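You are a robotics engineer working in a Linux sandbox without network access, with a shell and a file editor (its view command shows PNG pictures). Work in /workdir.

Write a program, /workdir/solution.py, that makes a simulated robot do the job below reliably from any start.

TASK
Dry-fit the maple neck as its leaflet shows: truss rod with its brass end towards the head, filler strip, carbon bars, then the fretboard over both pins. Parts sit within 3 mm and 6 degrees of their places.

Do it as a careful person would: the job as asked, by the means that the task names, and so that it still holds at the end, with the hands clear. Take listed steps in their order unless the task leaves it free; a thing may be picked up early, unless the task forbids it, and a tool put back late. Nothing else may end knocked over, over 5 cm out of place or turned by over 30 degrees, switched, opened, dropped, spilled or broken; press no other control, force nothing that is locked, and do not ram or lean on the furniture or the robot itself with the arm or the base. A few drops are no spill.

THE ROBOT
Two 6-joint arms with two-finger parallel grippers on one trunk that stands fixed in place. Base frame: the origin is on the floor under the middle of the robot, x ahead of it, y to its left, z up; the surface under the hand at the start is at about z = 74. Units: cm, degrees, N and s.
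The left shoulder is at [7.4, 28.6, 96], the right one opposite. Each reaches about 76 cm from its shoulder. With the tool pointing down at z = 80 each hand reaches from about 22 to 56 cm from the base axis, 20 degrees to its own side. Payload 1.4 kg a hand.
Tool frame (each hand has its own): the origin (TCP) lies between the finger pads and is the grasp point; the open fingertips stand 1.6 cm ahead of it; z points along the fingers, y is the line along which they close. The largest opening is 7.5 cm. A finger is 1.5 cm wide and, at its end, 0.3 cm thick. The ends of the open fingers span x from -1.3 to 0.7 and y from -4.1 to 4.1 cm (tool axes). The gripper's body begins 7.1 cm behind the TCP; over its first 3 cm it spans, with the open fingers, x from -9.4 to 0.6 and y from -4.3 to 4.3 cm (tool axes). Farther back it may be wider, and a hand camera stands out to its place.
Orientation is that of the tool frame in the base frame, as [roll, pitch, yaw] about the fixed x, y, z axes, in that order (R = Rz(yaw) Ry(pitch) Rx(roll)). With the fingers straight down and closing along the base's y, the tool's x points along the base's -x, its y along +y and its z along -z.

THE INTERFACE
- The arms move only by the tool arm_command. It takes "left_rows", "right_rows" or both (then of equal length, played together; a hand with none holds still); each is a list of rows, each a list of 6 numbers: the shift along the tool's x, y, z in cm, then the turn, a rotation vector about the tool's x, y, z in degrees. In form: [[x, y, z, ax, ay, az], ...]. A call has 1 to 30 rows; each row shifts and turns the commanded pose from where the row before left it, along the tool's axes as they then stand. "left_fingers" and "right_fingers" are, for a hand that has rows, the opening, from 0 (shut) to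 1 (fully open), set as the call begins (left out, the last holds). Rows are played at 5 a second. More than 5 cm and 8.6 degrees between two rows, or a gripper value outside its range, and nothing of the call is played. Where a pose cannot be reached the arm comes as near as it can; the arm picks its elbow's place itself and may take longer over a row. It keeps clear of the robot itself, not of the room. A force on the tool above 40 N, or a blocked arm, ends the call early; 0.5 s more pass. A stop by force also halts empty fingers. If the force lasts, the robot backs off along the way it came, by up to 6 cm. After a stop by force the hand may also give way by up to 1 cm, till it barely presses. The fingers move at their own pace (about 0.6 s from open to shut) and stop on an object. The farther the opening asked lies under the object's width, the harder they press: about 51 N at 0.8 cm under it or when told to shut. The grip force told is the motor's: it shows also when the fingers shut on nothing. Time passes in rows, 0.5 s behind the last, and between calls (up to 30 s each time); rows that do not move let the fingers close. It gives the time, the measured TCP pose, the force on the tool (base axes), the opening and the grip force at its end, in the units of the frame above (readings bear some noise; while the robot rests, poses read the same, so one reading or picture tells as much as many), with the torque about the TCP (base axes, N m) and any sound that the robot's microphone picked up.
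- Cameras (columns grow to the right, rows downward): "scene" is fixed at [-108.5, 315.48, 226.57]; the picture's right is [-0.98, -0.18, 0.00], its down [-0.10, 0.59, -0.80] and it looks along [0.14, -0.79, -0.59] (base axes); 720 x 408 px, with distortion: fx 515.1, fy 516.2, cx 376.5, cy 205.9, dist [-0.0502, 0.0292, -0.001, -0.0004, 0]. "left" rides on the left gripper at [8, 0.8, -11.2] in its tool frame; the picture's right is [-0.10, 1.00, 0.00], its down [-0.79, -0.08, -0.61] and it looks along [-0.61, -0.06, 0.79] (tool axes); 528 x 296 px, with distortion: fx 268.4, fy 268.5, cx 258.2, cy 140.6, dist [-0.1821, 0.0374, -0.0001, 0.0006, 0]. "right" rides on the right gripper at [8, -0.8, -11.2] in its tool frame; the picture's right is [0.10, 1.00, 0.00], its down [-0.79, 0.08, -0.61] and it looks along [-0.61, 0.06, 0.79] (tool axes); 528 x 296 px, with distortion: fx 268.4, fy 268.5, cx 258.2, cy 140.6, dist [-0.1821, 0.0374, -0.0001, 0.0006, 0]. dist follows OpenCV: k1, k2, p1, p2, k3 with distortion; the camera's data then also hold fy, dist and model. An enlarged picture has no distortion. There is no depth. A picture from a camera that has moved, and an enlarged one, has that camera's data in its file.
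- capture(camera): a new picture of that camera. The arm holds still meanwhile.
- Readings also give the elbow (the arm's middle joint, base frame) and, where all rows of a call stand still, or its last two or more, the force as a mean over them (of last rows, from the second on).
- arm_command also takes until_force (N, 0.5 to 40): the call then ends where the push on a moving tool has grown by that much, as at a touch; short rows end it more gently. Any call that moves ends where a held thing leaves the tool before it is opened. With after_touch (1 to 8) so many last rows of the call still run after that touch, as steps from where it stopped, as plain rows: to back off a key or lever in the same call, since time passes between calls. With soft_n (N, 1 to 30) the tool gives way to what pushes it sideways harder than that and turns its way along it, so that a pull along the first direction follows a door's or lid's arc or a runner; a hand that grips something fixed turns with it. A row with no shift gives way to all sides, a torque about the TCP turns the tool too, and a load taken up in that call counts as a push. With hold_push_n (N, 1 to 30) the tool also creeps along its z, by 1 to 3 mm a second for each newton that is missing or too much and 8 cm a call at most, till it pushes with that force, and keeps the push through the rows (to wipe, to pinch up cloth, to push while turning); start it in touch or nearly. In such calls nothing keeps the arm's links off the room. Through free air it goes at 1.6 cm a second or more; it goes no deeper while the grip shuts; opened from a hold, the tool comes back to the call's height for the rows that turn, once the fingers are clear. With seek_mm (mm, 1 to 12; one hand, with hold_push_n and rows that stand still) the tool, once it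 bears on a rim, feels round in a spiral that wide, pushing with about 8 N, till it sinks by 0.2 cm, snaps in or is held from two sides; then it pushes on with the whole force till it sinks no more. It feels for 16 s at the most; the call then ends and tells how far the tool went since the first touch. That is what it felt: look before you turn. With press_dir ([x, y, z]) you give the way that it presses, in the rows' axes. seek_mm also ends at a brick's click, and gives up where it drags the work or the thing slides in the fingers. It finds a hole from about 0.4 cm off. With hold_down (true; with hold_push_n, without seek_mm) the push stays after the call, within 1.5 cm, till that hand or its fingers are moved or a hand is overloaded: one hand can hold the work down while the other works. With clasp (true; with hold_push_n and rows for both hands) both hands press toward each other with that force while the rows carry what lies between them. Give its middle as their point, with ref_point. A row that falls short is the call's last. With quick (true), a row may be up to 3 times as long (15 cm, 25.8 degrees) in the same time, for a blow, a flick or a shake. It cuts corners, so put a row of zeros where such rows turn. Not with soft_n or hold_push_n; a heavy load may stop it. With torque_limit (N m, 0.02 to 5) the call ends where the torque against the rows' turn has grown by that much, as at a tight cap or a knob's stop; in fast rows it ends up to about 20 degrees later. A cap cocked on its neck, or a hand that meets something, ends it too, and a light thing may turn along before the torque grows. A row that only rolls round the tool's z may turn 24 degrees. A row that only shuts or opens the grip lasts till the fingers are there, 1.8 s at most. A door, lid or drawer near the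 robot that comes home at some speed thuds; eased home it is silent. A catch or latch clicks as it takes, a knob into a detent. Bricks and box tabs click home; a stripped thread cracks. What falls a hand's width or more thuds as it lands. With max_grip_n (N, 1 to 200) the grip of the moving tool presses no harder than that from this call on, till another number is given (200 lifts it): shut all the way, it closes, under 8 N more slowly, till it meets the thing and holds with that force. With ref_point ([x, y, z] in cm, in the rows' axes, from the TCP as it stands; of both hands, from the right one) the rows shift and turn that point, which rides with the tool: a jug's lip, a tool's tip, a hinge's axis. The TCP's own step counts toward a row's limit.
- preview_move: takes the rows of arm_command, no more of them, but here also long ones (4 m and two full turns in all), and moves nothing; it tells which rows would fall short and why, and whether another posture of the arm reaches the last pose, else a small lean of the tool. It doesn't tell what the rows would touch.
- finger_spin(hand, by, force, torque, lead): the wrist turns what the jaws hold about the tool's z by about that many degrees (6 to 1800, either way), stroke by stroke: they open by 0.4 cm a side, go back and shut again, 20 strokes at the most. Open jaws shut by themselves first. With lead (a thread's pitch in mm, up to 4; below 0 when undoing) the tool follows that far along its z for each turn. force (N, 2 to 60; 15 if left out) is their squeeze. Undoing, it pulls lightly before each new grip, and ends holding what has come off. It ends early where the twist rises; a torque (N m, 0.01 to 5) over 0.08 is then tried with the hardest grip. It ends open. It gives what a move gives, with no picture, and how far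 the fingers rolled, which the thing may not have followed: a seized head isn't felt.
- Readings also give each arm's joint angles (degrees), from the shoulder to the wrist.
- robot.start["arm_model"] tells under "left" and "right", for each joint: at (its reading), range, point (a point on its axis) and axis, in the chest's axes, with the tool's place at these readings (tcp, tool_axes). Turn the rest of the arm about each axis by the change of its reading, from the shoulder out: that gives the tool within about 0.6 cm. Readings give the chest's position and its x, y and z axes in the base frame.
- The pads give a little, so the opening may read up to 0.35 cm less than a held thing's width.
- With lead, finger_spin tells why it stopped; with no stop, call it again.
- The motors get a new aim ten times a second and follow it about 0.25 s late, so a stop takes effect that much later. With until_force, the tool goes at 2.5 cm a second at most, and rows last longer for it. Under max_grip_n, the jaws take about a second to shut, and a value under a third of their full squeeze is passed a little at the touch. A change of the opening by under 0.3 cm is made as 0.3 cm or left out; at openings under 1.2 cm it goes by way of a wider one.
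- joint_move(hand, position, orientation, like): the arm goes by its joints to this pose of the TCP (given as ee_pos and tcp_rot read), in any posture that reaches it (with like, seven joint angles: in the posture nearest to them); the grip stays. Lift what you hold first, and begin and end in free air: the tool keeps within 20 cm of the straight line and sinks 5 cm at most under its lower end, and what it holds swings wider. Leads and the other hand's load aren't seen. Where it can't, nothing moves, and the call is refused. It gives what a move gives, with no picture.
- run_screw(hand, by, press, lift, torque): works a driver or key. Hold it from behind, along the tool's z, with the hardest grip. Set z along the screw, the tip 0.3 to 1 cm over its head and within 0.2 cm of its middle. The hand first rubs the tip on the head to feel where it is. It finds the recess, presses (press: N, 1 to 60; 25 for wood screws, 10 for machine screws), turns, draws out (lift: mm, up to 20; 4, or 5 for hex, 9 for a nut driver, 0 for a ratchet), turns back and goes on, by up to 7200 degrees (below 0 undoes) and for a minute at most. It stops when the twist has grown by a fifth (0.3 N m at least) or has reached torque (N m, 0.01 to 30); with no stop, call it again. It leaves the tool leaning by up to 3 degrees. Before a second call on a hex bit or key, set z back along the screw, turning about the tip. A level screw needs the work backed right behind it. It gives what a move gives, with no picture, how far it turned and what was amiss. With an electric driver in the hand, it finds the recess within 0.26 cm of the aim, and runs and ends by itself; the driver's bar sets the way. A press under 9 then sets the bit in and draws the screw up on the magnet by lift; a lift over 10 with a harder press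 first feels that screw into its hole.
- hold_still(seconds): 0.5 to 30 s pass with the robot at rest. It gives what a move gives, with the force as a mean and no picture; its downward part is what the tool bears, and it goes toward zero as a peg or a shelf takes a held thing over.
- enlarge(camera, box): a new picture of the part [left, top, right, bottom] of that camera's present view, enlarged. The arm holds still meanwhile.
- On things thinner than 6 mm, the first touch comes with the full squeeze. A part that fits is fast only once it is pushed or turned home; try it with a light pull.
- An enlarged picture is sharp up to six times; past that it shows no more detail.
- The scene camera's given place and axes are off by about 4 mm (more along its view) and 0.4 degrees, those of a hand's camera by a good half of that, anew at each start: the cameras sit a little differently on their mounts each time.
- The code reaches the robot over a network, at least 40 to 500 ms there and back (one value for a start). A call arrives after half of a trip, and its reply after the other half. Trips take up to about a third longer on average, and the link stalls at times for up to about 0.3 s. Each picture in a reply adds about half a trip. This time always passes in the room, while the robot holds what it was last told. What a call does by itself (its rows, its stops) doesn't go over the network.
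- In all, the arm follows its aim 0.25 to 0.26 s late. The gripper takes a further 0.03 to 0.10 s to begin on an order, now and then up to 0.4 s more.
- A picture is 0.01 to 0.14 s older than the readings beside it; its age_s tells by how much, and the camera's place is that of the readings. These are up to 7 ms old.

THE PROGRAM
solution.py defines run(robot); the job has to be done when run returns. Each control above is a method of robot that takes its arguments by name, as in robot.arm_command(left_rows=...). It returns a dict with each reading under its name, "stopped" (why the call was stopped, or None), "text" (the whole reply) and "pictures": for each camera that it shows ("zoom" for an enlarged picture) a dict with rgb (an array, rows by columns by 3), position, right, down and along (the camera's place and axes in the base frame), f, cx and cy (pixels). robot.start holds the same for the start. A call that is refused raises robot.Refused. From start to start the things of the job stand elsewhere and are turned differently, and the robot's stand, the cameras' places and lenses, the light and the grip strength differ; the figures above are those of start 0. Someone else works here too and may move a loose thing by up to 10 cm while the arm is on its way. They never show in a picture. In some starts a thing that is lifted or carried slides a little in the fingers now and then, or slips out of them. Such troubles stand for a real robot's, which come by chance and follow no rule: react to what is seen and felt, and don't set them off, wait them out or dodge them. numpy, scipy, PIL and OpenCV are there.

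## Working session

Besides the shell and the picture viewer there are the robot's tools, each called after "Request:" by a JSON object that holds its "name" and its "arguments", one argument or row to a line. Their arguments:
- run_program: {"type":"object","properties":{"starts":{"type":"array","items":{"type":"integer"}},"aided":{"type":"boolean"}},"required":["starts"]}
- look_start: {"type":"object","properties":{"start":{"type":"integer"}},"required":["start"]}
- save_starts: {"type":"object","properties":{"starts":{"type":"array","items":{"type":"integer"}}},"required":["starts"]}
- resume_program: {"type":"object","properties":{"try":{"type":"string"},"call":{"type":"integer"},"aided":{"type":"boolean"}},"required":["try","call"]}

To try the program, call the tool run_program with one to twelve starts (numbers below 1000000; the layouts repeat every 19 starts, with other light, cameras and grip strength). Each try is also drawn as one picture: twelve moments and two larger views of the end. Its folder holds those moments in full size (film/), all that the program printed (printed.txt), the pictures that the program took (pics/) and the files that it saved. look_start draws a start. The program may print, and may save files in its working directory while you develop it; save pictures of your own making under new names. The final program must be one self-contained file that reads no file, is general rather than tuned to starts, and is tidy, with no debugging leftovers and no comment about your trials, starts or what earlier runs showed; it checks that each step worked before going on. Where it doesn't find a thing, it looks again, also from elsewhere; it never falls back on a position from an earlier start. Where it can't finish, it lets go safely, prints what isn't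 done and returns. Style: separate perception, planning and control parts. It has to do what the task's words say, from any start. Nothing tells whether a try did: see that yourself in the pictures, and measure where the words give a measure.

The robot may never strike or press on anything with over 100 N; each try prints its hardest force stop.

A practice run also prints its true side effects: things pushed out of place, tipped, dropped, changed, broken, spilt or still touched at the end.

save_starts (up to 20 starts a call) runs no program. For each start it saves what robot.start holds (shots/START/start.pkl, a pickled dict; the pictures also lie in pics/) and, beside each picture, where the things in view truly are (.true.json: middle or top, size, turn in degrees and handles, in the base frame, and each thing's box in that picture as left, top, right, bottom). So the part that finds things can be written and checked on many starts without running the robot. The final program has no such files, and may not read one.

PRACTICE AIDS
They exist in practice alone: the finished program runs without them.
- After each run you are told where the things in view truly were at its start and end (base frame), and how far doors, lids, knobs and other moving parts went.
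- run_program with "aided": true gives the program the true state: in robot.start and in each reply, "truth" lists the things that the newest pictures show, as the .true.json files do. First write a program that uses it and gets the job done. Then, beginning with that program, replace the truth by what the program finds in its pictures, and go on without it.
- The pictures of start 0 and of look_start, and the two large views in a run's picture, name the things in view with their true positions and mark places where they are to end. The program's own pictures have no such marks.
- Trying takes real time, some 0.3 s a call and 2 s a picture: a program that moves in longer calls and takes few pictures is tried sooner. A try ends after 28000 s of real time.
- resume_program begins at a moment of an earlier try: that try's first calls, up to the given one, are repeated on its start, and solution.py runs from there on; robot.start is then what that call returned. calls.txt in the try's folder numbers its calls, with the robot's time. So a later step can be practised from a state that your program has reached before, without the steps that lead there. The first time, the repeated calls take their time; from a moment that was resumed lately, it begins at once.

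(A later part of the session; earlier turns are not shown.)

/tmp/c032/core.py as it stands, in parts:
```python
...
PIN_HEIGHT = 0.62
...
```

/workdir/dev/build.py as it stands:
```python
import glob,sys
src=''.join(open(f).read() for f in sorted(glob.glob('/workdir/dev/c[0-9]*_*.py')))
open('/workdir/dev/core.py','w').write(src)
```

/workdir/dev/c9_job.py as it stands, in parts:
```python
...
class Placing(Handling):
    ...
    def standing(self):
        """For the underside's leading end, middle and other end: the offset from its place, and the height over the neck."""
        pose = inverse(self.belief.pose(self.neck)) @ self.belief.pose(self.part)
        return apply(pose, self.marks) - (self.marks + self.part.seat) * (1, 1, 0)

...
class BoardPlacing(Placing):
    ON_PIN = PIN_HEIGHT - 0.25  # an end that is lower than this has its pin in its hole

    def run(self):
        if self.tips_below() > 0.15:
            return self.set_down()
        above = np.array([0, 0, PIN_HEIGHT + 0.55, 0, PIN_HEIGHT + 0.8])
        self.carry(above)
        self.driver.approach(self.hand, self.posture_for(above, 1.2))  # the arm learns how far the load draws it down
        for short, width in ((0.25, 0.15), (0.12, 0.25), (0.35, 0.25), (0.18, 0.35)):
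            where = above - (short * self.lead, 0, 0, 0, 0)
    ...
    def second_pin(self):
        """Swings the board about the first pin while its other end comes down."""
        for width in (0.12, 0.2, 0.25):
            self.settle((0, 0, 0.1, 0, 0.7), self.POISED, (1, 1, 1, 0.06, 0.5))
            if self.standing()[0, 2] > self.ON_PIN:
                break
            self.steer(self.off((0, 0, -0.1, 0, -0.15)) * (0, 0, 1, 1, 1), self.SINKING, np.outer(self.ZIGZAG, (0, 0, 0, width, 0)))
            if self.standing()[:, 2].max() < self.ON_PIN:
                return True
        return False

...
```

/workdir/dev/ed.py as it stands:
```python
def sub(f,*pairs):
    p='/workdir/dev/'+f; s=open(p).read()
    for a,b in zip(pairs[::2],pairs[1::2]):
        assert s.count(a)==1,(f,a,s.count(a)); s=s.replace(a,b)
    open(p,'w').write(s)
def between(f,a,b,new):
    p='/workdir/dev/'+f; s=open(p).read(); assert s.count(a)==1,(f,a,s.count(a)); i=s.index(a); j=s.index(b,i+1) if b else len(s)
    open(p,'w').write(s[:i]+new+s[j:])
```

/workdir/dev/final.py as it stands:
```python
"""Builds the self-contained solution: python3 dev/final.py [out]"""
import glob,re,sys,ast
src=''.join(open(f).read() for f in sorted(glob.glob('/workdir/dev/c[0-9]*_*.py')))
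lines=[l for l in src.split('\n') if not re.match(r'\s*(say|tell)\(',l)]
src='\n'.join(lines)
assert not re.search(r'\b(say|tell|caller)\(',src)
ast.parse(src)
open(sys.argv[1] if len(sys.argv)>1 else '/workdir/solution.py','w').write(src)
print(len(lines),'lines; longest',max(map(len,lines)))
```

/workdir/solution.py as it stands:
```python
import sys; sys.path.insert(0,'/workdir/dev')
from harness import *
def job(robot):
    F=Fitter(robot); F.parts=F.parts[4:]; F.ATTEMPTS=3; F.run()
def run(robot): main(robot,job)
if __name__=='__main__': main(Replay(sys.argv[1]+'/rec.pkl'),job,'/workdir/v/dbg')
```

```bash
cd /workdir; cat dev/c7*.py dev/c8*.py
```

```text
# ======================================================================================
# Control: moving the arms and taking pictures
# ======================================================================================

class Trouble(Exception):
    """A step did not work."""


class Driver:
    LAG = rad([0.3, 0.8, 0.42, 0.4, 0.58, 0.5])      # how far friction keeps each motor behind its command
    RUN_UP = rad([0.7, 1.0, 1.0, -1.0, 0.8, 0.8])     # a joint that always arrives this way always lags alike

    def __init__(self, robot, belief, planner):
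        self.robot, self.belief, self.planner = robot, belief, planner
        self.command = {hand: belief.arms[hand].motors for hand in HANDS}
        self.goal = dict(self.command)
        self.droop = {hand: np.zeros(6) for hand in HANDS}  # what is added to the goal to get there
        self.bias = {hand: np.zeros(6) for hand in HANDS}   # how far the last precise move ended from its goal

    # ---- rows

    def play(self, hand, commands, **options):
        """Sends one row for each of these commanded postures."""
        for first in range(0, len(commands), 30):
            postures = np.array([self.command[hand], *commands[first:first + 30]])
            poses = self.belief.arms[hand].chain.forward(postures)
            steps = inverse(poses[:-1]) @ poses[1:]
            rows = np.c_[steps[:, :3, 3], np.degrees(turn_of(steps))].tolist()
            try:
                reply = self.robot.arm_command(**{hand + "_rows": rows}, **options)
            except self.robot.Refused as refusal:
                self.goal[hand] = self.belief.joints(hand)
                raise Trouble(f"a move of the {hand} arm was refused: {refusal}") from refusal
            self.belief.read(reply)
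            self.command[hand] = postures[-1]
            if reply["stopped"] or "out of reach" in reply["text"]:
                self.planner.guard_gap += 0.8 * ("meet the other arm" in reply["text"])
                self.rebase(hand, reply)
                raise Trouble(f"the {hand} arm did not finish a move: {reply['stopped'] or 'out of reach'}")
        return reply

    def rebase(self, hand, reply):
        """After a move that was cut short, the command is set to where the arm is."""
        arm = self.belief.arms[hand]
        self.command[hand] = self.goal[hand] = arm.motors
        self.droop[hand], self.bias[hand], arm.side = np.zeros((3, 6))
        self.belief.shake(hand, 0, 2)
        try:
            self.belief.read(self.robot.joint_move(hand=hand, position=reply[hand + "_ee_pos"],
                                                   orientation=reply[hand + "_tcp_rot"], like=reply[hand + "_joint angles"]))
        except self.robot.Refused:
            pass

    def follow(self, hand, postures, speed, opening=None, give=1.8):
        """Goes through the postures at about this speed (cm/s), leading each joint by its lag and its slack.

        The tool may end this far (give) from its goal, and a little farther with a load.
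        """
        if np.isnan(postures).any():
            raise Trouble(f"the {hand} arm cannot reach far enough")
        arm = self.belief.arms[hand]
        commands = [self.command[hand]]
        for goal in postures:
            way = goal - self.goal[hand]
            arm.side = np.where(np.abs(way) > rad(0.04), np.sign(way), arm.side)
            end = goal + self.droop[hand] + (self.LAG + self.belief.state[arm.slack]) * arm.side
            start = commands[-1] + 0.8 * (end - way - commands[-1])  # the lead comes first, so that all joints start together
            poses = arm.chain.forward(np.linspace(start, end, 9))
            steps = inverse(poses[:-1]) @ poses[1:]
            length = 8 * np.linalg.norm([steps[:, :3, 3], 30 * turn_of(steps)], axis=2).max()
            count = 2 + int(5 * length / speed)
            commands += list(start + np.outer(1 - np.cos(np.pi * np.arange(1, count + 1) / count), end - start) / 2)
            self.goal[hand] = goal
        options = {} if opening is None else {hand + "_fingers": opening / FULL_GAP}
        reply = self.play(hand, commands[1:] + commands[-1:], **options)
        short = inverse(arm.chain.forward(arm.motors)) @ arm.chain.forward(self.goal[hand])
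        if max(np.linalg.norm(short[:3, 3]), 25 * np.linalg.norm(turn_of(short))) > give + bool(self.belief.held(hand)):
            self.rebase(hand, reply)
            raise Trouble(f"the {hand} arm was held back")

    def fingers(self, hand, opening):
        self.play(hand, [self.command[hand]] * 3, **{hand + "_fingers": opening / FULL_GAP})

    # ---- moves

    def travel(self, hand, joints, opening=None):
        """A move through free air; the other arm first gets out of the way if it has to."""
        route = self.planner.route(hand, joints)
        if route is None and not self.belief.held(other(hand)):
            self.make_way(other(hand), np.linspace(self.belief.joints(hand), joints, 6)[2:])
            route = self.planner.route(hand, joints)
        if route is None:
            raise Trouble(f"the {hand} arm has no free way")
        self.follow(hand, route, 14, opening)

    def travel_to_any(self, hand, postures):
        """Goes to the first of these postures to which the way is free, and tells whether there was one."""
        for joints in postures[:25]:
            route = self.planner.route(hand, joints)
            if route is not None:
                self.follow(hand, route, 14, FULL_GAP)
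                return True
        return False

    def make_way(self, hand, others):
        self.travel_to_any(hand, self.planner.out_of_the_way(hand, others))

    def approach(self, hand, joints, opening=None):
        """A precise move through free air, by way of a run-up. What is left of the error is made up the next time."""
        self.follow(hand, [joints - self.RUN_UP, joints], 4, opening)
        error = self.belief.joints(hand) - joints
        made_up = 0.5 * np.clip(error, -rad(1), rad(1))
        self.droop[hand] -= made_up
        self.goal[hand], self.bias[hand] = joints + made_up, error - made_up

    def lift(self, hand, height, opening=None):
        tool = self.belief.tool(hand)
        self.follow(hand, [self.planner.over(hand, tool, height)], 4, opening)

    def lift_part(self, part, height):
        """Lifts a held part; one that lies under the trunk's beam is first drawn out from there."""
        hand, points = part.holder, apply(self.belief.pose(part), part.axis())
        tool, ahead = self.belief.tool(hand), BEAM_FRONT + 2.5 - points[:, 0].min()
        if ahead > 0 and points[:, 2].min() < BEAM.corners[:, 2].min():
            shifts = [(0, 0, 1.8), (ahead, 0, 2.2), (ahead, 0, height)]
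            self.follow(hand, [self.planner.over(hand, frame(shift) @ tool, 0) for shift in shifts], 4)
        else:
            self.lift(hand, height)

    def step_by(self, hand, turns):
        """Goes through small joint turns. The arm may touch things meanwhile.

        The turns count from where each joint is; but one that was held back and is to go on keeps some of its lead.
        """
        stray, last = self.belief.joints(hand) - self.goal[hand] - self.bias[hand], turns[-1]
        pressing = (np.sign(last) == self.belief.arms[hand].side) & (stray * last < 0)
        kept = np.where(np.abs(last) < rad(0.04), stray, pressing * np.clip(stray, -rad(1.2), rad(1.2)))
        self.goal[hand] = self.goal[hand] + stray - kept
        self.follow(hand, self.goal[hand] + np.array(turns), 2.5, give=3)

    def relax(self, hand):
        """Takes the command back to where the arm is, so that it presses on nothing."""
        self.goal[hand] = self.belief.joints(hand) - self.bias[hand]
        self.play(hand, list(np.linspace(self.command[hand], self.goal[hand] + self.droop[hand], 4)[1:]))

    # ---- pictures

    def capture(self, hand):
        return self.belief.take(hand, self.robot.capture(camera=hand)["pictures"][hand])

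    def enlarge(self, hand, points):
        """A picture of the part of the view that holds these points; None if none of them is in view."""
        whole = self.belief.arms[hand].lens
        pixels = whole.project(apply(inverse(self.belief.camera(hand)), points))
        pixels = pixels[whole.contains(pixels)]
        if not len(pixels):
            return None
        low, high = pixels.min(axis=0), pixels.max(axis=0)
        size = whole.size * np.clip(((high - low + 12) / whole.size).max(), 1 / 5, 0.9)
        corner = np.clip((low + high - size) / 2, 0, whole.size - size)
        reply = self.robot.enlarge(camera=hand, box=[int(value) for value in (*corner, *(corner + size))])
        return self.belief.take(hand, reply["pictures"]["zoom"])


# ======================================================================================
# Looking round: where the neck and the parts are
# ======================================================================================

class Scout:
    def __init__(self, belief, planner, driver, neck):
        self.belief, self.planner, self.driver, self.neck = belief, planner, driver, neck
        self.aligned = set()  # the hands whose cameras have been measured against the neck

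    # ---- single pictures

    def look(self, hand, bodies=(), at=None):
        """Takes a picture, enlarged round the points at if given, and fits the neck and these bodies in it."""
        picture = self.driver.capture(hand) if at is None else self.driver.enlarge(hand, at)
        if picture is None:
            return [None] * len(bodies)
        if hand not in self.aligned:
            self.align(self.neck_guesses(hand))
        elif self.belief.observe(hand, self.neck, 0.75) == ABSENT:
            self.belief.shake(hand, 0.5, 3)
            self.belief.observe(hand, self.neck, 0.75)
        return [None if body.fitted else self.belief.observe(hand, body, 0.6) for body in bodies]

    def magnify(self, hand, body, end):
        """What an enlarged picture shows of one end of the body."""
        if self.driver.enlarge(hand, apply(self.belief.pose(body), body.end_patch(end, 8))) is None:
            return None
        return self.belief.observe(hand, body, 0.7)

    def overlook(self, hands, targets, turn=0.0):
        """Brings one of these hands high over the targets, on the robot's side, and takes a picture. Gives that hand."""
        bearing = heading(self.belief.pose(self.neck)) - self.planner.outward() * np.pi / 2 + turn
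        for hand in hands:
            postures = self.planner.viewpoints(hand, targets, [bearing], self.belief.joints(other(hand)), 34, 65)
            if self.driver.travel_to_any(hand, postures):
                self.look(hand)
                return hand
        return None

    # ---- the neck

    def find_neck(self):
        """Finds the neck in pictures from high up, and with it the first measure of each arm's errors."""
        tips = {hand: [self.belief.match(hand, self.belief.arms[hand].tips)] for hand in HANDS}
        unmeasured = self.belief.saved()
        for lean, facing in ((22, 0), (22, 35), (22, -35), (8, 0), (35, 0)):
            for hand, side in (("left", 1), ("right", -1)):
                joints = self.planner.posture(hand, frame((31, 15 * side, 101), pointing_down(rad(facing), rad(lean))))
                self.driver.travel_to_any(hand, [joints])
                self.driver.enlarge(hand, apply(self.belief.tool(hand), self.belief.arms[hand].tips.shape.points))
                tips[hand].append(self.belief.match(hand, self.belief.arms[hand].tips))
                self.driver.capture(hand)
                tips[hand].append(self.belief.match(hand, self.belief.arms[hand].tips))
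            self.align([guess for hand in HANDS for guess in self.neck_guesses(hand)])
            if self.aligned and self.confirms_neck():
                break
            self.belief.restore(unmeasured)
            self.neck.anchor, self.aligned = None, set()
        else:
            raise Trouble("the neck was not found")
        for hand in HANDS:
            best = max(filter(None, tips[hand]), key=lambda samples: samples.weights.sum())
            self.belief.absorb(hand, self.belief.arms[hand].tips, best)

    def neck_guesses(self, hand):
        """Places all over the hand's last picture at which the neck's edges fit."""
        picture, camera, hidden = self.belief.arms[hand].picture, self.belief.camera(hand), self.belief.hider(hand)
        view, guesses = TopView(TABLE_Z + NECK_HEIGHT), []
        view.add(picture, camera, hidden)
        for pose in candidates(view, "neck"):
            for turned, along in itertools.product((pose, reversed_pose(pose)), np.arange(-12, 13, 3)):
                guess = turned @ frame(along * X_AXIS)
                sight = np.r_[0.06 * (inverse(guess) @ camera)[:3, 3], 0, 0, 0]  # its distance is in doubt too
                doubt = np.diag(np.r_[1.2, 0.15, 0.3, rad([3, 3, 1])] ** 2) + np.outer(sight, sight)
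                samples = fit_shape(picture, self.neck.shape, inverse(camera) @ guess, doubt, hidden)[1]
                if samples is not None and samples.quality > 0.86 and samples.end_quality > 0.6:
                    guesses.append((hand, guess, samples))
        return guesses

    def align(self, guesses):
        """Takes in the best guess of each hand that agrees with what is known of the neck."""
        for hand, guess, samples in sorted(guesses, key=lambda item: -item[2].evidence):
            if self.neck.anchor is None:
                self.belief.put(self.neck, guess, (5, 3, 0.03, 0.02, 0.02, 6))
            near = inverse(self.belief.pose(self.neck)) @ guess
            if hand not in self.aligned and near[0, 0] > 0.95 and np.hypot(*near[:2, 3]) < 10:
                self.belief.absorb(hand, self.neck, samples)
                self.aligned.add(hand)

    def confirms_neck(self):
        """Whether both hands' cameras find the neck, and both of its ends hold up in enlarged pictures."""
        def stretch(end):
            return apply(self.belief.pose(self.neck), [(end * x, 0, 0) for x in (17, 24, 5)])

        left_end = np.sign(self.belief.pose(self.neck)[1, 0])
        for hand, end in zip(HANDS, (left_end, -left_end)):
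            for turn in rad([0, 30, -30]):
                if hand not in self.aligned:
                    self.overlook([hand], stretch(end), turn)
        if len(self.aligned) < 2:
            return False
        for hands, end in zip((HANDS, HANDS[::-1]), (left_end, -left_end)):
            if not any(self.magnify(hand, self.neck, end) == WHOLE for hand in hands):
                hand = self.overlook(hands, stretch(end))
                if hand is None or self.magnify(hand, self.neck, end) != WHOLE:
                    return False
        return True

    # ---- the parts

    def find(self, part):
        """Looks for the part, from several places if need be: first where it got lost, or on its side of the neck."""
        usual = first = 11 if part.kind == "board" else -16
        if part.last_place is not None:
            first = np.clip(self.planner.outward() * apply(inverse(self.belief.pose(self.neck)), part.last_place)[1], -18, 11)
        for outward, turn in ((first, 0), (usual + 6, 25), (usual - 6, -25), (0, 0)):
            if self.identify(part, self.survey(outward, rad(turn))):
                return
        raise Trouble(f"the {part.name} was not found")

    def survey(self, outward, turn):
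        """Takes pictures from two places over the table, this far outward of the neck. Gives the hands that got there."""
        neck, y = self.belief.pose(self.neck), self.planner.outward() * outward
        stretches = [apply(neck, [(x, y, -1.5) for x in xs]) for xs in ((-8, -14, -22, 2), (14, 20, 27, 4))]
        views = {floor: TopView(TABLE_Z + floor + 0.6) for floor in (REST_HEIGHT, NECK_HEIGHT)}
        posted = []
        for hands, targets in zip((HANDS, HANDS[::-1]), sorted(stretches, key=lambda points: -points[0, 1])):
            hand = self.overlook(hands, targets, turn)
            posted.append(hand)
            for view in views.values() if hand else ():
                view.add(self.belief.arms[hand].picture, self.belief.camera(hand), self.belief.hider(hand))
        for hand in HANDS:
            if hand not in posted:
                self.look(hand)
        return views

    def places(self, part, views):
        """Poses at which the views may show the part. Only one that has been disturbed may lie on the neck or its jig."""
        neck = self.belief.pose(self.neck)
        for floor in (REST_HEIGHT, NECK_HEIGHT)[:1 + part.disturbed]:
            for pose in candidates(views[floor], part.kind, neck[:3, 0]):
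                x, y, _ = np.abs(apply(inverse(neck) @ pose, part.axis())).T
                share = np.mean((x < NECK_LENGTH / 2) & (y < JIG_HALF_WIDTH + 0.6))
                if (share > 0 if floor == NECK_HEIGHT else share < 0.3 or part.disturbed):
                    pose[2, 3] = TABLE_Z + floor + part.height
                    yield pose

    def identify(self, part, views):
        """Takes the best place in the views that enlarged pictures of the part's ends bear out, if any."""
        doubt, rated = resting_doubt(part, not part.disturbed), []
        for pose in self.places(part, views):
            self.belief.put(part, pose, doubt)
            matches = [(hand, self.belief.match(hand, part)) for hand in HANDS]
            matches = [(hand, samples) for hand, samples in matches if samples is not None and samples.quality > 0.6]
            if matches:
                score = sum(samples.evidence for _, samples in matches)
                score -= 0 if part.last_place is None else 3 * np.linalg.norm(pose[:2, 3] - part.last_place[:2])
                rated.append((score, pose, *max(matches, key=lambda match: match[1].evidence)))
        say('candidates', [(round(float(score), 1), pose[:3, 3].round(1)) for score, pose, *_ in rated])
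        before = self.belief.saved()
        for _, pose, best_hand, samples in sorted(rated, key=lambda item: -item[0])[:3]:
            self.belief.put(part, pose, doubt)
            if part.disturbed:
                self.find_roll(part)
            else:
                self.belief.absorb(best_hand, part, samples)
            ends = [{self.magnify(hand, part, end) for hand in HANDS} - {None, SIDES} for end in (-1, 1)]
            say('ends', ends)
            if any(ends) and all(WHOLE in verdicts for verdicts in ends if verdicts):
                return True
            self.belief.restore(before)
        part.anchor = None
        return False

    def find_roll(self, part):
        """Tries each way in which a fallen part may lie on new pictures, and keeps the one that fits them best."""
        belief, pose, before, fits = self.belief, self.belief.pose(part), self.belief.saved(), []
        shots = [(hand, self.driver.capture(hand)) for hand in HANDS]
        shots += [(hand, self.driver.enlarge(hand, apply(pose, part.end_patch(end, 8)))) for end in (-1, 1) for hand in HANDS]
        for resting, doubt, handicap in resting_poses(part, pose):
            belief.restore(before)
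            belief.put(part, resting, doubt)
            for hand in belief.recall(shots):
                belief.observe(hand, part, 0.6)
            matches = filter(None, [belief.match(hand, part) for hand in belief.recall(shots)])
            fits.append((sum(samples.evidence for samples in matches) - handicap, part.anchor, belief.saved()))
            say('  roll', round(np.degrees(roll_of(resting))), '->', round(np.degrees(roll_of(belief.pose(part)))), belief.pose(part)[:3, 3], round(fits[-1][0], 1))
        _, part.anchor, best = max(fits, key=lambda fit: fit[0])
        belief.restore(best)

    def shows_brass(self, hand, rod, end):
        """Whether the hand's last picture shows brass beyond the steel at this end of the rod; None if wood is in the way."""
        picture = self.belief.arms[hand].picture
        x, z = grid(SLEEVE_X + end * (NUT_X - SLEEVE_X + np.linspace(-0.6, 0.6, 5)), np.linspace(-0.8, -0.1, 8))
        points = np.c_[x, 0 * x, z] + np.array([-2.5, 0, 2.5])[:, None, None] * Y_AXIS
        pixels = picture.project(apply(inverse(self.belief.camera(hand)) @ self.belief.pose(rod), points))
        left, middle, right = np.percentile(np.log(picture.colours(pixels) + 10) @ YELLOWER, 70, axis=1)
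        table = np.percentile(np.log(picture.rgb[::4, ::4] + 10) @ YELLOWER, 30)
        say('brass', end, np.array([left, middle, right, table]))
        return True if middle > min(left, right) + 0.3 else False if middle < table + 0.25 else None

    # ---- strips in their channels, by the hand's last picture

    def neck_colours(self, hand, xs, ys, z):
        """The colours at a grid of points in the neck's axes, and for each x whether its points are in sight."""
        x, y = grid(xs, ys)
        points = apply(inverse(self.belief.camera(hand)) @ self.belief.pose(self.neck), np.c_[x, y, 0 * x + z])
        picture = self.belief.arms[hand].picture
        pixels = picture.project(points)
        seen = picture.contains(pixels, 2) & ~self.belief.hider(hand)(points)
        return picture.colours(pixels).reshape(len(xs), -1, 3), seen.reshape(len(xs), -1).all(axis=1)

    def channel_tint(self, hand, strip, aside=0.0):
        """The log colour in the strip's channel, this far beside its middle, as against the wood on both sides."""
        colours, seen = self.neck_colours(hand, np.arange(-17, 17.1, 0.5), strip.seat[1] + np.array([aside, -0.69, 0.69]), 0)
        return np.median([1, -0.5, -0.5] @ np.log(colours[seen] + 3), axis=0) if seen.sum() >= 5 else np.zeros(3)

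    def shows_in_channel(self, hand, strip):
        red, green, blue = self.channel_tint(hand, strip)
        say('   colour', hand[0], np.round([red - green, blue - red], 2))
        return red - green > 0.31 if strip.kind == "filler" else blue - red > 0.1

    def lies_flush(self, hand, strip):
        """A strip that stands out hides one rim of its channel. The rod lies so deep that the far wall shows over it."""
        _, y, z = (inverse(self.belief.pose(self.neck)) @ self.belief.camera(hand))[:3, 3]
        red, _, blue = self.channel_tint(hand, strip, -0.2 * np.sign(y))
        say('far wall', strip.kind, round(blue - red, 2), round(y / z, 2))
        if strip.kind == "rod" and abs(y) > 0.45 * z and blue - red > 0.8:
            return False
        samples = self.belief.match(hand, self.neck)
        if samples is None:
            return True
        aside = samples.shape.points[samples.index, 1] - strip.seat[1]
        rims = [samples.matched(samples.long & (np.abs(side * aside - 0.33) < 0.1)) for side in (-1, 1)]
        say('rims', rims)
        return not any(rim < 0.6 for rim in rims)

    def slide_in_channel(self, hand, filler, end):
        """How far the filler has slid toward the head, by where its red stops at this end; NaN if that does not show."""
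        slides = np.arange(-1.5, 2, 0.02)
        colours, seen = self.neck_colours(hand, filler.seat[0] + end * filler.length / 2 + slides, (-0.15, 0, 0.15), filler.seat[2])
        red = colours.mean(axis=1) @ REDDER
        falls = end * (red[:-6] - red[6:]) * seen[:-6] * seen[6:]
        say('slide', end, 'at %.2f fall %.1f of %.1f second %.1f' % (slides[3 + falls.argmax()], falls.max(), red.max(), falls[np.abs(np.arange(len(falls)) - falls.argmax()) > 10].max()), seen.mean())
        return slides[3 + falls.argmax()] if seen[np.abs(slides) < 0.7].all() and falls.max() > 3 else np.nan
```

```bash
cd /workdir/dev; PYTHONPATH=.:$PYTHONPATH python3 - <<'E'
from ed import *
sub('c9_job.py',
'''    ON_PIN = PIN_HEIGHT - 0.25  # an end that is lower than this has its pin in its hole
''','''    ON_PIN = PIN_HEIGHT - 0.25   # an end that has got lower than this has its pin in its hole
    OFF_PIN = PIN_HEIGHT - 0.16  # and has it there till it is higher than this
''',
'''            if self.standing()[0, 2] > self.ON_PIN:
                break
''','''            if self.standing()[0, 2] > self.OFF_PIN:
                break
''',
'''            if self.standing()[:, 2].max() < self.ON_PIN:
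''','''            if (self.standing()[::2, 2] < (self.OFF_PIN, self.ON_PIN)).all():
''')
E
cd ..; python3 dev/build.py; python3 dev/final.py; cat dev/c1*.py dev/c2*.py
```

```text
2179 lines; longest 138
import contextlib
import itertools

import cv2
import numpy as np
from scipy.spatial import ConvexHull
from scipy.spatial.transform import Rotation

rad = np.radians
HANDS = ("left", "right")
X_AXIS, Y_AXIS, Z_AXIS = np.eye(3)


# ======================================================================================
# Geometry (cm and radians; poses are 4 x 4 matrices, twists are (shift, turn))
# ======================================================================================

CROSS = np.array([np.cross(np.eye(3), axis) for axis in np.eye(3)]).reshape(3, 9)


def skew(v):
    return (v @ CROSS).reshape(3, 3)


def rotation(vector):
    vector = np.asarray(vector, float)
    angle = np.linalg.norm(vector, axis=-1)[..., None, None]
    k = (vector @ CROSS).reshape(*vector.shape[:-1], 3, 3) / (angle + 1e-30)
    return np.eye(3) + np.sin(angle) * k + (1 - np.cos(angle)) * k @ k


def turn_of(matrix):
    return Rotation.from_matrix(matrix[..., :3, :3]).as_rotvec()


def pose_of(matrix, shift):
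    pose = np.zeros((*np.broadcast_shapes(np.shape(matrix)[:-2], np.shape(shift)[:-1]), 4, 4))
    pose[..., :3, :3], pose[..., :3, 3], pose[..., 3, 3] = matrix, shift, 1
    return pose


def frame(shift=(0, 0, 0), turn=(0, 0, 0)):
    return pose_of(turn if np.ndim(turn) == 2 else rotation(turn), shift)


def inverse(pose):
    matrix = np.swapaxes(pose[..., :3, :3], -1, -2)
    return pose_of(matrix, -(matrix @ pose[..., :3, 3:])[..., 0])


def apply(pose, points):
    shift = pose[:3, 3] if pose.ndim == 2 else pose[..., None, :3, 3]
    return np.asarray(points, float) @ np.swapaxes(pose[..., :3, :3], -1, -2) + shift


def turned_about(point, matrix):
    return pose_of(matrix, point - matrix @ point)


def adjoint(pose):
    """Maps a twist in the pose's own axes to a twist about the base's origin."""
    r = pose[:3, :3]
    return np.block([[r, skew(pose[:3, 3]) @ r], [np.zeros((3, 3)), r]])


def unit(v):
    return v / (np.linalg.norm(v, axis=-1, keepdims=True) + 1e-12)


def heading(pose):
    return np.arctan2(pose[1, 0], pose[0, 0])


def roll_of(pose):
    return np.arctan2(pose[2, 1], pose[2, 2])


class Hull:
    """A convex solid."""

    def __init__(self, corners):
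        self.corners = np.asarray(corners, float)
        planes = ConvexHull(self.corners).equations
        self.planes = planes[np.unique(planes.round(5), axis=0, return_index=True)[1]]

    def blocks(self, eye, points, margin):
        """Which lines of sight from eye to the points pass within margin of the solid."""
        start = self.planes[:, :3] @ eye + self.planes[:, 3] - margin
        rate = (points - eye) @ self.planes[:, :3].T
        at = -start / np.where(np.abs(rate) < 1e-9, 1e-9, rate)
        enter = np.where(rate < 0, at, 0).max(axis=1)
        leave = np.where(rate >= 0, at, 1).min(axis=1)
        return np.maximum(enter, 0) < np.minimum(leave, 1)

    def distance(self, points):
        """A lower bound of the points' distance; negative inside."""
        return (points @ self.planes[:, :3].T + self.planes[:, 3]).max(axis=-1)


def box(xs, ys, zs):
    return Hull([(x, y, z) for x in xs for y in ys for z in zs])


class Chain:
    """Forward and inverse kinematics of one arm. Postures and poses may come in arrays of any shape."""

    MOVING = [0, 1, 3, 4, 5, 6]
    LEVEL = rad([0, 0, 90, 0, 90, 0])  # the upper arm stands upright, and the forearm and the tool point ahead
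    MASSES = np.array([0, 1.47, 0.98, 0.46, 0.4, 0.8])
    HAND_BALLS = np.array([(-4.5, 0, -14, 4.5), (-4.5, -3.5, -8.5, 5), (-4.5, 3.5, -8.5, 5), (3, 0, -12.5, 3),
                           (8, 0, -12, 3.2), (-1.2, -3.3, -2.5, 2.8), (-1.2, 3.3, -2.5, 2.8), (0, -3, 0.5, 1.5),
                           (0, 3, 0.5, 1.5)])

    def __init__(self, start, hand):
        model = start["arm_model"][hand]
        chest = frame(start["chest position"], Rotation.from_matrix(np.transpose(start["chest axes"])).as_matrix())
        self.low, self.high = (rad(model["range"])[self.MOVING] + rad([3, -3])).T
        self.low[2] = max(self.low[2], rad(24))  # the elbow stays on one side of its straight position
        self.home = rad(model["at"])[self.MOVING]
        self.points = apply(chest, model["point"])[self.MOVING]
        self.axes = unit(np.array(model["axis"])[self.MOVING]) @ chest[:3, :3].T
        self.tool = chest @ frame(model["tcp"], Rotation.from_matrix(np.transpose(model["tool_axes"])).as_matrix())
        self.tool, self.points, self.axes = self.links(self.LEVEL)
        self.home = self.LEVEL

    def links(self, q):
        """The tool's pose, and a point and the direction of each joint's axis."""
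        turns = rotation((q - self.home)[..., None] * self.axes)
        pose, points, axes = np.broadcast_to(np.eye(4), (*q.shape[:-1], 4, 4)), [], []
        for joint, (point, axis) in enumerate(zip(self.points, self.axes)):
            points.append(pose[..., :3, :3] @ point + pose[..., :3, 3])
            axes.append(pose[..., :3, :3] @ axis)
            pose = pose @ turned_about(point, turns[..., joint, :, :])
        return pose @ self.tool, np.stack(points, axis=-2), np.stack(axes, axis=-2)

    def forward(self, q):
        return self.links(q)[0]

    def twists(self, q):
        """The tool's twist, about the base's origin, for each joint."""
        _, points, axes = self.links(q)
        return np.c_[np.cross(points, axes), axes].T

    def inverse(self, tool):
        """The posture for a tool pose, in closed form; NaN where the arm is too short."""
        p, axes = self.points, self.axes
        wrist = p[5] + (p[4] - p[5]) @ axes[5] * axes[5]
        upper, fore, last = (complex(*(b - a)[::2]) for a, b in ((p[1], p[2]), (p[2], p[3]), (p[3], wrist)))
        goal = tool[..., :3, :3] @ apply(inverse(self.tool), wrist) + tool[..., :3, 3] - p[0]
        yaw = np.arctan2(goal[..., 1], goal[..., 0])
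        turn = rotation(-yaw[..., None] * Z_AXIS) @ tool[..., :3, :3]
        pitch, swing = np.arctan2(turn[..., 2, 2], turn[..., 0, 2]), np.arcsin(np.clip(turn[..., 1, 2], -1, 1))
        reach = (np.hypot(goal[..., 0], goal[..., 1]) + 1j * goal[..., 2] - complex(*(p[1] - p[0])[::2])
                 - last * np.exp(1j * pitch))
        cosine = (abs(reach) ** 2 - abs(upper) ** 2 - abs(fore) ** 2) / (2 * abs(upper * fore))
        bend = np.arccos(np.where(np.abs(cosine) <= 1, cosine, np.nan))
        elbow = bend + np.angle(fore / upper)
        shoulder = np.angle((upper + fore * np.exp(-1j * elbow)) * np.conj(reach))
        roll = np.arctan2(turn[..., 1, 0], turn[..., 1, 1])
        signs = np.sign([axes[0, 2], 1, 1, 1, axes[4, 2], axes[5, 0]])
        angles = np.stack([yaw, shoulder, elbow, -pitch - shoulder - elbow, swing, roll], axis=-1)
        return self.LEVEL + signs * ((angles + np.pi) % (2 * np.pi) - np.pi)

    def room(self, q):
        """How far each joint is from its nearer limit; negative beyond it."""
        return np.nan_to_num(np.minimum(q - self.low, self.high - q), nan=-1)

    def weight_torques(self, q):
        tool, p, axes = self.links(q)
        centres = np.concatenate([(p[..., :-1, :] + p[..., 1:, :]) / 2, (2 * p[..., 5:, :] + tool[..., None, :3, 3]) / 3], -2)
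        carried = np.triu(np.tile(self.MASSES, (6, 1)))
        levers = carried @ centres - carried.sum(axis=1)[:, None] * p
        return (axes * np.cross(levers, -0.0981 * Z_AXIS)).sum(axis=-1)

    def balls(self, q):
        """Spheres (x, y, z, radius) that enclose the arm (the first twelve), its gripper and its camera."""
        tool, p, _ = self.links(q)
        along = np.r_[np.linspace(1, 3, 11), 4]
        links = np.maximum(1 - np.abs(along[:, None] - np.arange(6)), 0) @ p
        centres = np.concatenate([links, apply(tool, self.HAND_BALLS[:, :3])], axis=-2)
        radii = np.broadcast_to(np.r_[[4.5] * 12, self.HAND_BALLS[:, 3]], centres.shape[:-1])
        return np.concatenate([centres, radii[..., None]], axis=-1)


def clearance(balls, others):
    """The least gap between each set of spheres and the other spheres."""
    others = others.reshape(-1, 4)
    squares = (balls[..., None, :3] ** 2).sum(axis=-1) + (others[:, :3] ** 2).sum(axis=1) - 2 * balls[..., :3] @ others[:, :3].T
    return (np.sqrt(np.abs(squares)) - balls[..., 3:] - others[:, 3]).min(axis=(-2, -1))


def pointing_down(facing, lean=0.0, roll=0.0):
    """A tool orientation: the camera faces this heading, the fingers lean toward it and roll round it."""
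    turns = [rotation(np.multiply.outer(*pair)) for pair in ((facing, Z_AXIS), (roll, X_AXIS), (lean, -Y_AXIS))]
    return turns[0] @ turns[1] @ turns[2] @ np.diag([-1.0, 1, -1])


def raised(pose, height):
    return frame(height * Z_AXIS) @ pose


# ======================================================================================
# Models of the things. The neck, the board and each strip have their own frame:
# x toward the head, z up, the origin on the top face.
# ======================================================================================

TABLE_Z = 74.0
REST_HEIGHT = 1.2       # the rests hold the parts this far over the table
NECK_HEIGHT = 3.4       # the neck's top face over the table
NECK_LENGTH = 46.0
SIDE_CHANNEL_Y = 1.38
PINS = np.array([(-21.8, 1.9, 0.0), (21.5, -1.5, 0.0)])  # at the heel and at the head
PIN_HEIGHT = 0.62
SLEEVE_X, NUT_X = -1.1, 20.55  # the middles of the truss rod's blue sleeve and of its brass end
DOTS = [(14.57, 0), (8.63, 0), (3.34, 0), (-1.37, 0), (-7.5, 1.1), (-7.5, -1.1), (-12.64, 0), (-15.6, 0), (-18.24, 0)]
JIG_HALF_WIDTH = 5.0    # the jig's plate and clamps reach this far from the neck's middle
SUPPORT_X = 13.0        # the board's rest bears it this far from its middle
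TIP_Z = 1.6             # the fingertips ahead of the TCP
TIP_X = (-0.5, 0.6)     # the span of their flat end
FULL_GAP = 7.5

# How the colour (red, green, blue) changes across an edge, toward its left.
ANY_STEP, BRIGHTER = np.array([(0, 0, 0), (0.4, 0.5, 0.1)])
REDDER, BLUER, YELLOWER = np.array([(0.7, -0.7, 0), (-0.7, 0, 0.7), (0.6, 0, -0.6)])


class Shape:
    """The edges of a rigid thing that show in pictures, and the solids that hide what lies behind."""

    def __init__(self, tolerance, solids=(), finest=np.inf):
        self.tolerance = tolerance  # how far the real edges may lie from these
        self.finest = finest        # edges this close to each other have to show apart
        self.solids = list(solids)
        self.screens = []           # the solids that may hide some of the thing's own edges
        self.points, self.along, self.inward, self.step = np.zeros((4, 0, 3))
        self.faces = np.zeros((0, 2, 3))
        self.edge, self.long = np.zeros(0, int), np.zeros(0, bool)

    def add(self, points, along, faces, step, long):
        count = len(points)
        along = np.broadcast_to(along, (count, 3))
        self.points = np.r_[self.points, points]
        self.along = np.r_[self.along, along]
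        self.inward = np.r_[self.inward, np.cross(faces[0], along)]
        self.faces = np.r_[self.faces, np.broadcast_to(faces, (count, 2, 3))]
        self.edge = np.r_[self.edge, np.full(count, self.edge.max(initial=-1) + 1)]
        self.step = np.r_[self.step, np.tile(step, (count, 1))]
        self.long = np.r_[self.long, np.full(count, long)]

    def line(self, a, b, faces=(Z_AXIS, Z_AXIS), step=ANY_STEP):
        """An edge between two faces, of which the first lies on its left."""
        a, b = np.array(a, float), np.array(b, float)
        length = np.linalg.norm(b - a)
        gap = min(0.25 * length, 0.25)
        steps = np.linspace(gap, length - gap, max(3, int(length / 0.12)))
        self.add(a + np.outer(steps / length, b - a), (b - a) / length, faces, step, length > 8)

    def border(self, corners, z=0.0, step=ANY_STEP):
        """Edges from corner to corner of a level face, which lies on the left of the way."""
        for a, b in zip(corners, corners[1:]):
            self.line((*a, z), (*b, z), step=step)

    def ring(self, centre, radius, step):
        """A level circle; step is the change of colour toward its inside."""
        angles = np.linspace(0, 2 * np.pi, 12, endpoint=False)
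        outward = np.c_[np.cos(angles), np.sin(angles), 0 * angles]
        self.add(centre + radius * outward, np.cross(Z_AXIS, outward), (Z_AXIS, Z_AXIS), step, False)

    def slab(self, corners, height):
        """All edges of a flat solid whose top face has these corners, counterclockwise."""
        top = np.array([(*corner, 0.0) for corner in corners])
        down = -height * Z_AXIS
        sides = np.cross(unit(np.roll(top, -1, axis=0) - top), Z_AXIS)
        for a, b, side, side_before in zip(top, np.roll(top, -1, axis=0), sides, np.roll(sides, 1, axis=0)):
            self.line(a, b, (Z_AXIS, side))
            self.line(a + down, b + down, (side, -Z_AXIS))
            self.line(a, a + down, (side, side_before))
        self.solids.append(Hull(np.r_[top, top + down]))


def rectangle(x0, x1, half_width, y=0.0):
    return [(x0, y - half_width), (x1, y - half_width), (x1, y + half_width), (x0, y + half_width)]


def neck_shape():
    """The neck on its jig, which still shows when the board covers the neck."""
    outline = [(23, 2.35), (-23, 3.0), (-23, -3.0), (23, -2.35)]
    shape = Shape(0.008, [Hull([(x, y, z) for x, y in outline for z in (-0.06, -NECK_HEIGHT)])], 0.62)
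    slot = [(23, -0.52), (20.4, -0.52), (20.4, -0.36), (-20.6, -0.36), (-20.6, 0.36), (20.4, 0.36), (20.4, 0.52),
            (23, 0.52)]
    for rim in (outline + slot, *(rectangle(-18.6, 18.6, 0.31, side * SIDE_CHANNEL_Y)[::-1] for side in (-1, 1))):
        shape.border(rim + rim[:1], step=BRIGHTER)
    shape.border(np.roll(rectangle(-25.49, 23, JIG_HALF_WIDTH), 2, axis=0).tolist(), -2.23)
    for side in (-1, 1):
        shape.ring((-24.31, 4.1 * side, -2.17), 0.37, BLUER)
        for x in (-18, 18):  # a clamp and its screw
            shape.border([(x + side * dx, side * y) for dx, y in ((1.98, 3.1), (1.98, 4.69), (-1.98, 4.69), (-1.98, 3.1))], -1.34)
            shape.ring((x, 3.8 * side, -1.27), 0.37, BLUER)
            shape.solids.append(box((x - 2, x + 2), (2.4 * side, 4.7 * side), (-2.2, -1.4)))
    shape.solids.append(box((-25.4, 42), (-4.95, 4.95), (-NECK_HEIGHT, -2.3)))
    shape.screens = shape.solids
    return shape


def strip_shape(length, width, height):
    shape = Shape(0.025)
    shape.slab(rectangle(-length / 2, length / 2, width / 2), height)
    return shape


def rod_shape():
    shape = Shape(0.03, [box((19.45, 21.65), (-0.4, 0.4), (-0.9, -0.05))])
    shape.slab(rectangle(-21.65, 19.42, 0.31), 0.95)
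    sleeve = np.abs(shape.points[:, 0] - SLEEVE_X) < 19.05  # its edges are rounded
    shape.points[sleeve] -= 0.03 * np.sign(shape.points[sleeve] + 0.5 * Z_AXIS) * (0, 1, 1)
    for x, step in ((-20.15, BLUER), (17.95, -BLUER), (19.47, YELLOWER)):  # steel, blue sleeve, steel, brass
        shape.line((x, 0.31, 0), (x, -0.31, 0), step=step)
        shape.line((x, -0.31, 0), (x, -0.31, -0.95), (-Y_AXIS, -Y_AXIS), step)
        shape.line((x, 0.31, -0.95), (x, 0.31, 0), (Y_AXIS, Y_AXIS), step)
    return shape


def board_shape():
    shape = Shape(0.015)
    shape.slab([(23, 2.3), (-23, 2.95), (-23, -2.95), (23, -2.3)], 0.6)
    for dot in DOTS:
        shape.ring((*dot, 0), 0.305, BRIGHTER)
    for hole in PINS:
        shape.ring(hole, 0.38, BRIGHTER)
        shape.ring(hole, 0.205, -BRIGHTER)
    return shape


def fingertip_shape():
    """The outline of the fully open fingers' ends, as the hand's own camera sees it."""
    shape = Shape(0.008)
    for side in (-1, 1):
        for a, b in (((-0.45, 0, 1.6), (0.5, 0, 1.6)), ((-0.65, 0, 1.48), (-1.95, 0, -0.08)),
                     ((0.6, 0.29, 1.5), (0.6, 0.6, -0.2)), ((0.6, 0.02, 1.6), (0.6, 0.2, 1.6))):
            a, b = ((x, side * (y + 3.785), z) for x, y, z in (a, b))
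            shape.line(a, b, (-Z_AXIS, X_AXIS))
    return shape


def finger_solids(side):
    """One finger in the tool's axes, as it stands with the gripper shut."""
    sections = [(TIP_Z, TIP_X[0], 0.28), (-0.5, -2.3, 0.75), (-3.7, -5.2, 2.1), (-5.0, -9.3, 2.5), (-6.8, -9.3, 2.5)]
    return [Hull([(x, side * y, z) for z, back, thick in pair for x in (back, 0.6) for y in (0, thick)])
            for pair in zip(sections, sections[1:])]


FINGERS = {side: finger_solids(side) for side in (-1, 1)}
BEAM_FRONT = 15.7  # the trunk's beam carries the arms, and reaches this far over the table
BEAM = box((-15, BEAM_FRONT), (-41.5, 41.5), (79.5, 86.6))
TRUNK = [box((-15, 16.5), (-42, 42), (74, 88)), box((0, 12), (-35, 35), (74, 99)), box((-5, 5), (-5, 5), (74, 140))]
GRIPPER_BODY = box((-9.6, 0.8), (-4.6, 4.6), (-13.0, -6.7))
HAND_CAMERA = box((7.2, 10.4), (-2.1, 2.1), (-13.6, -10.4))
```

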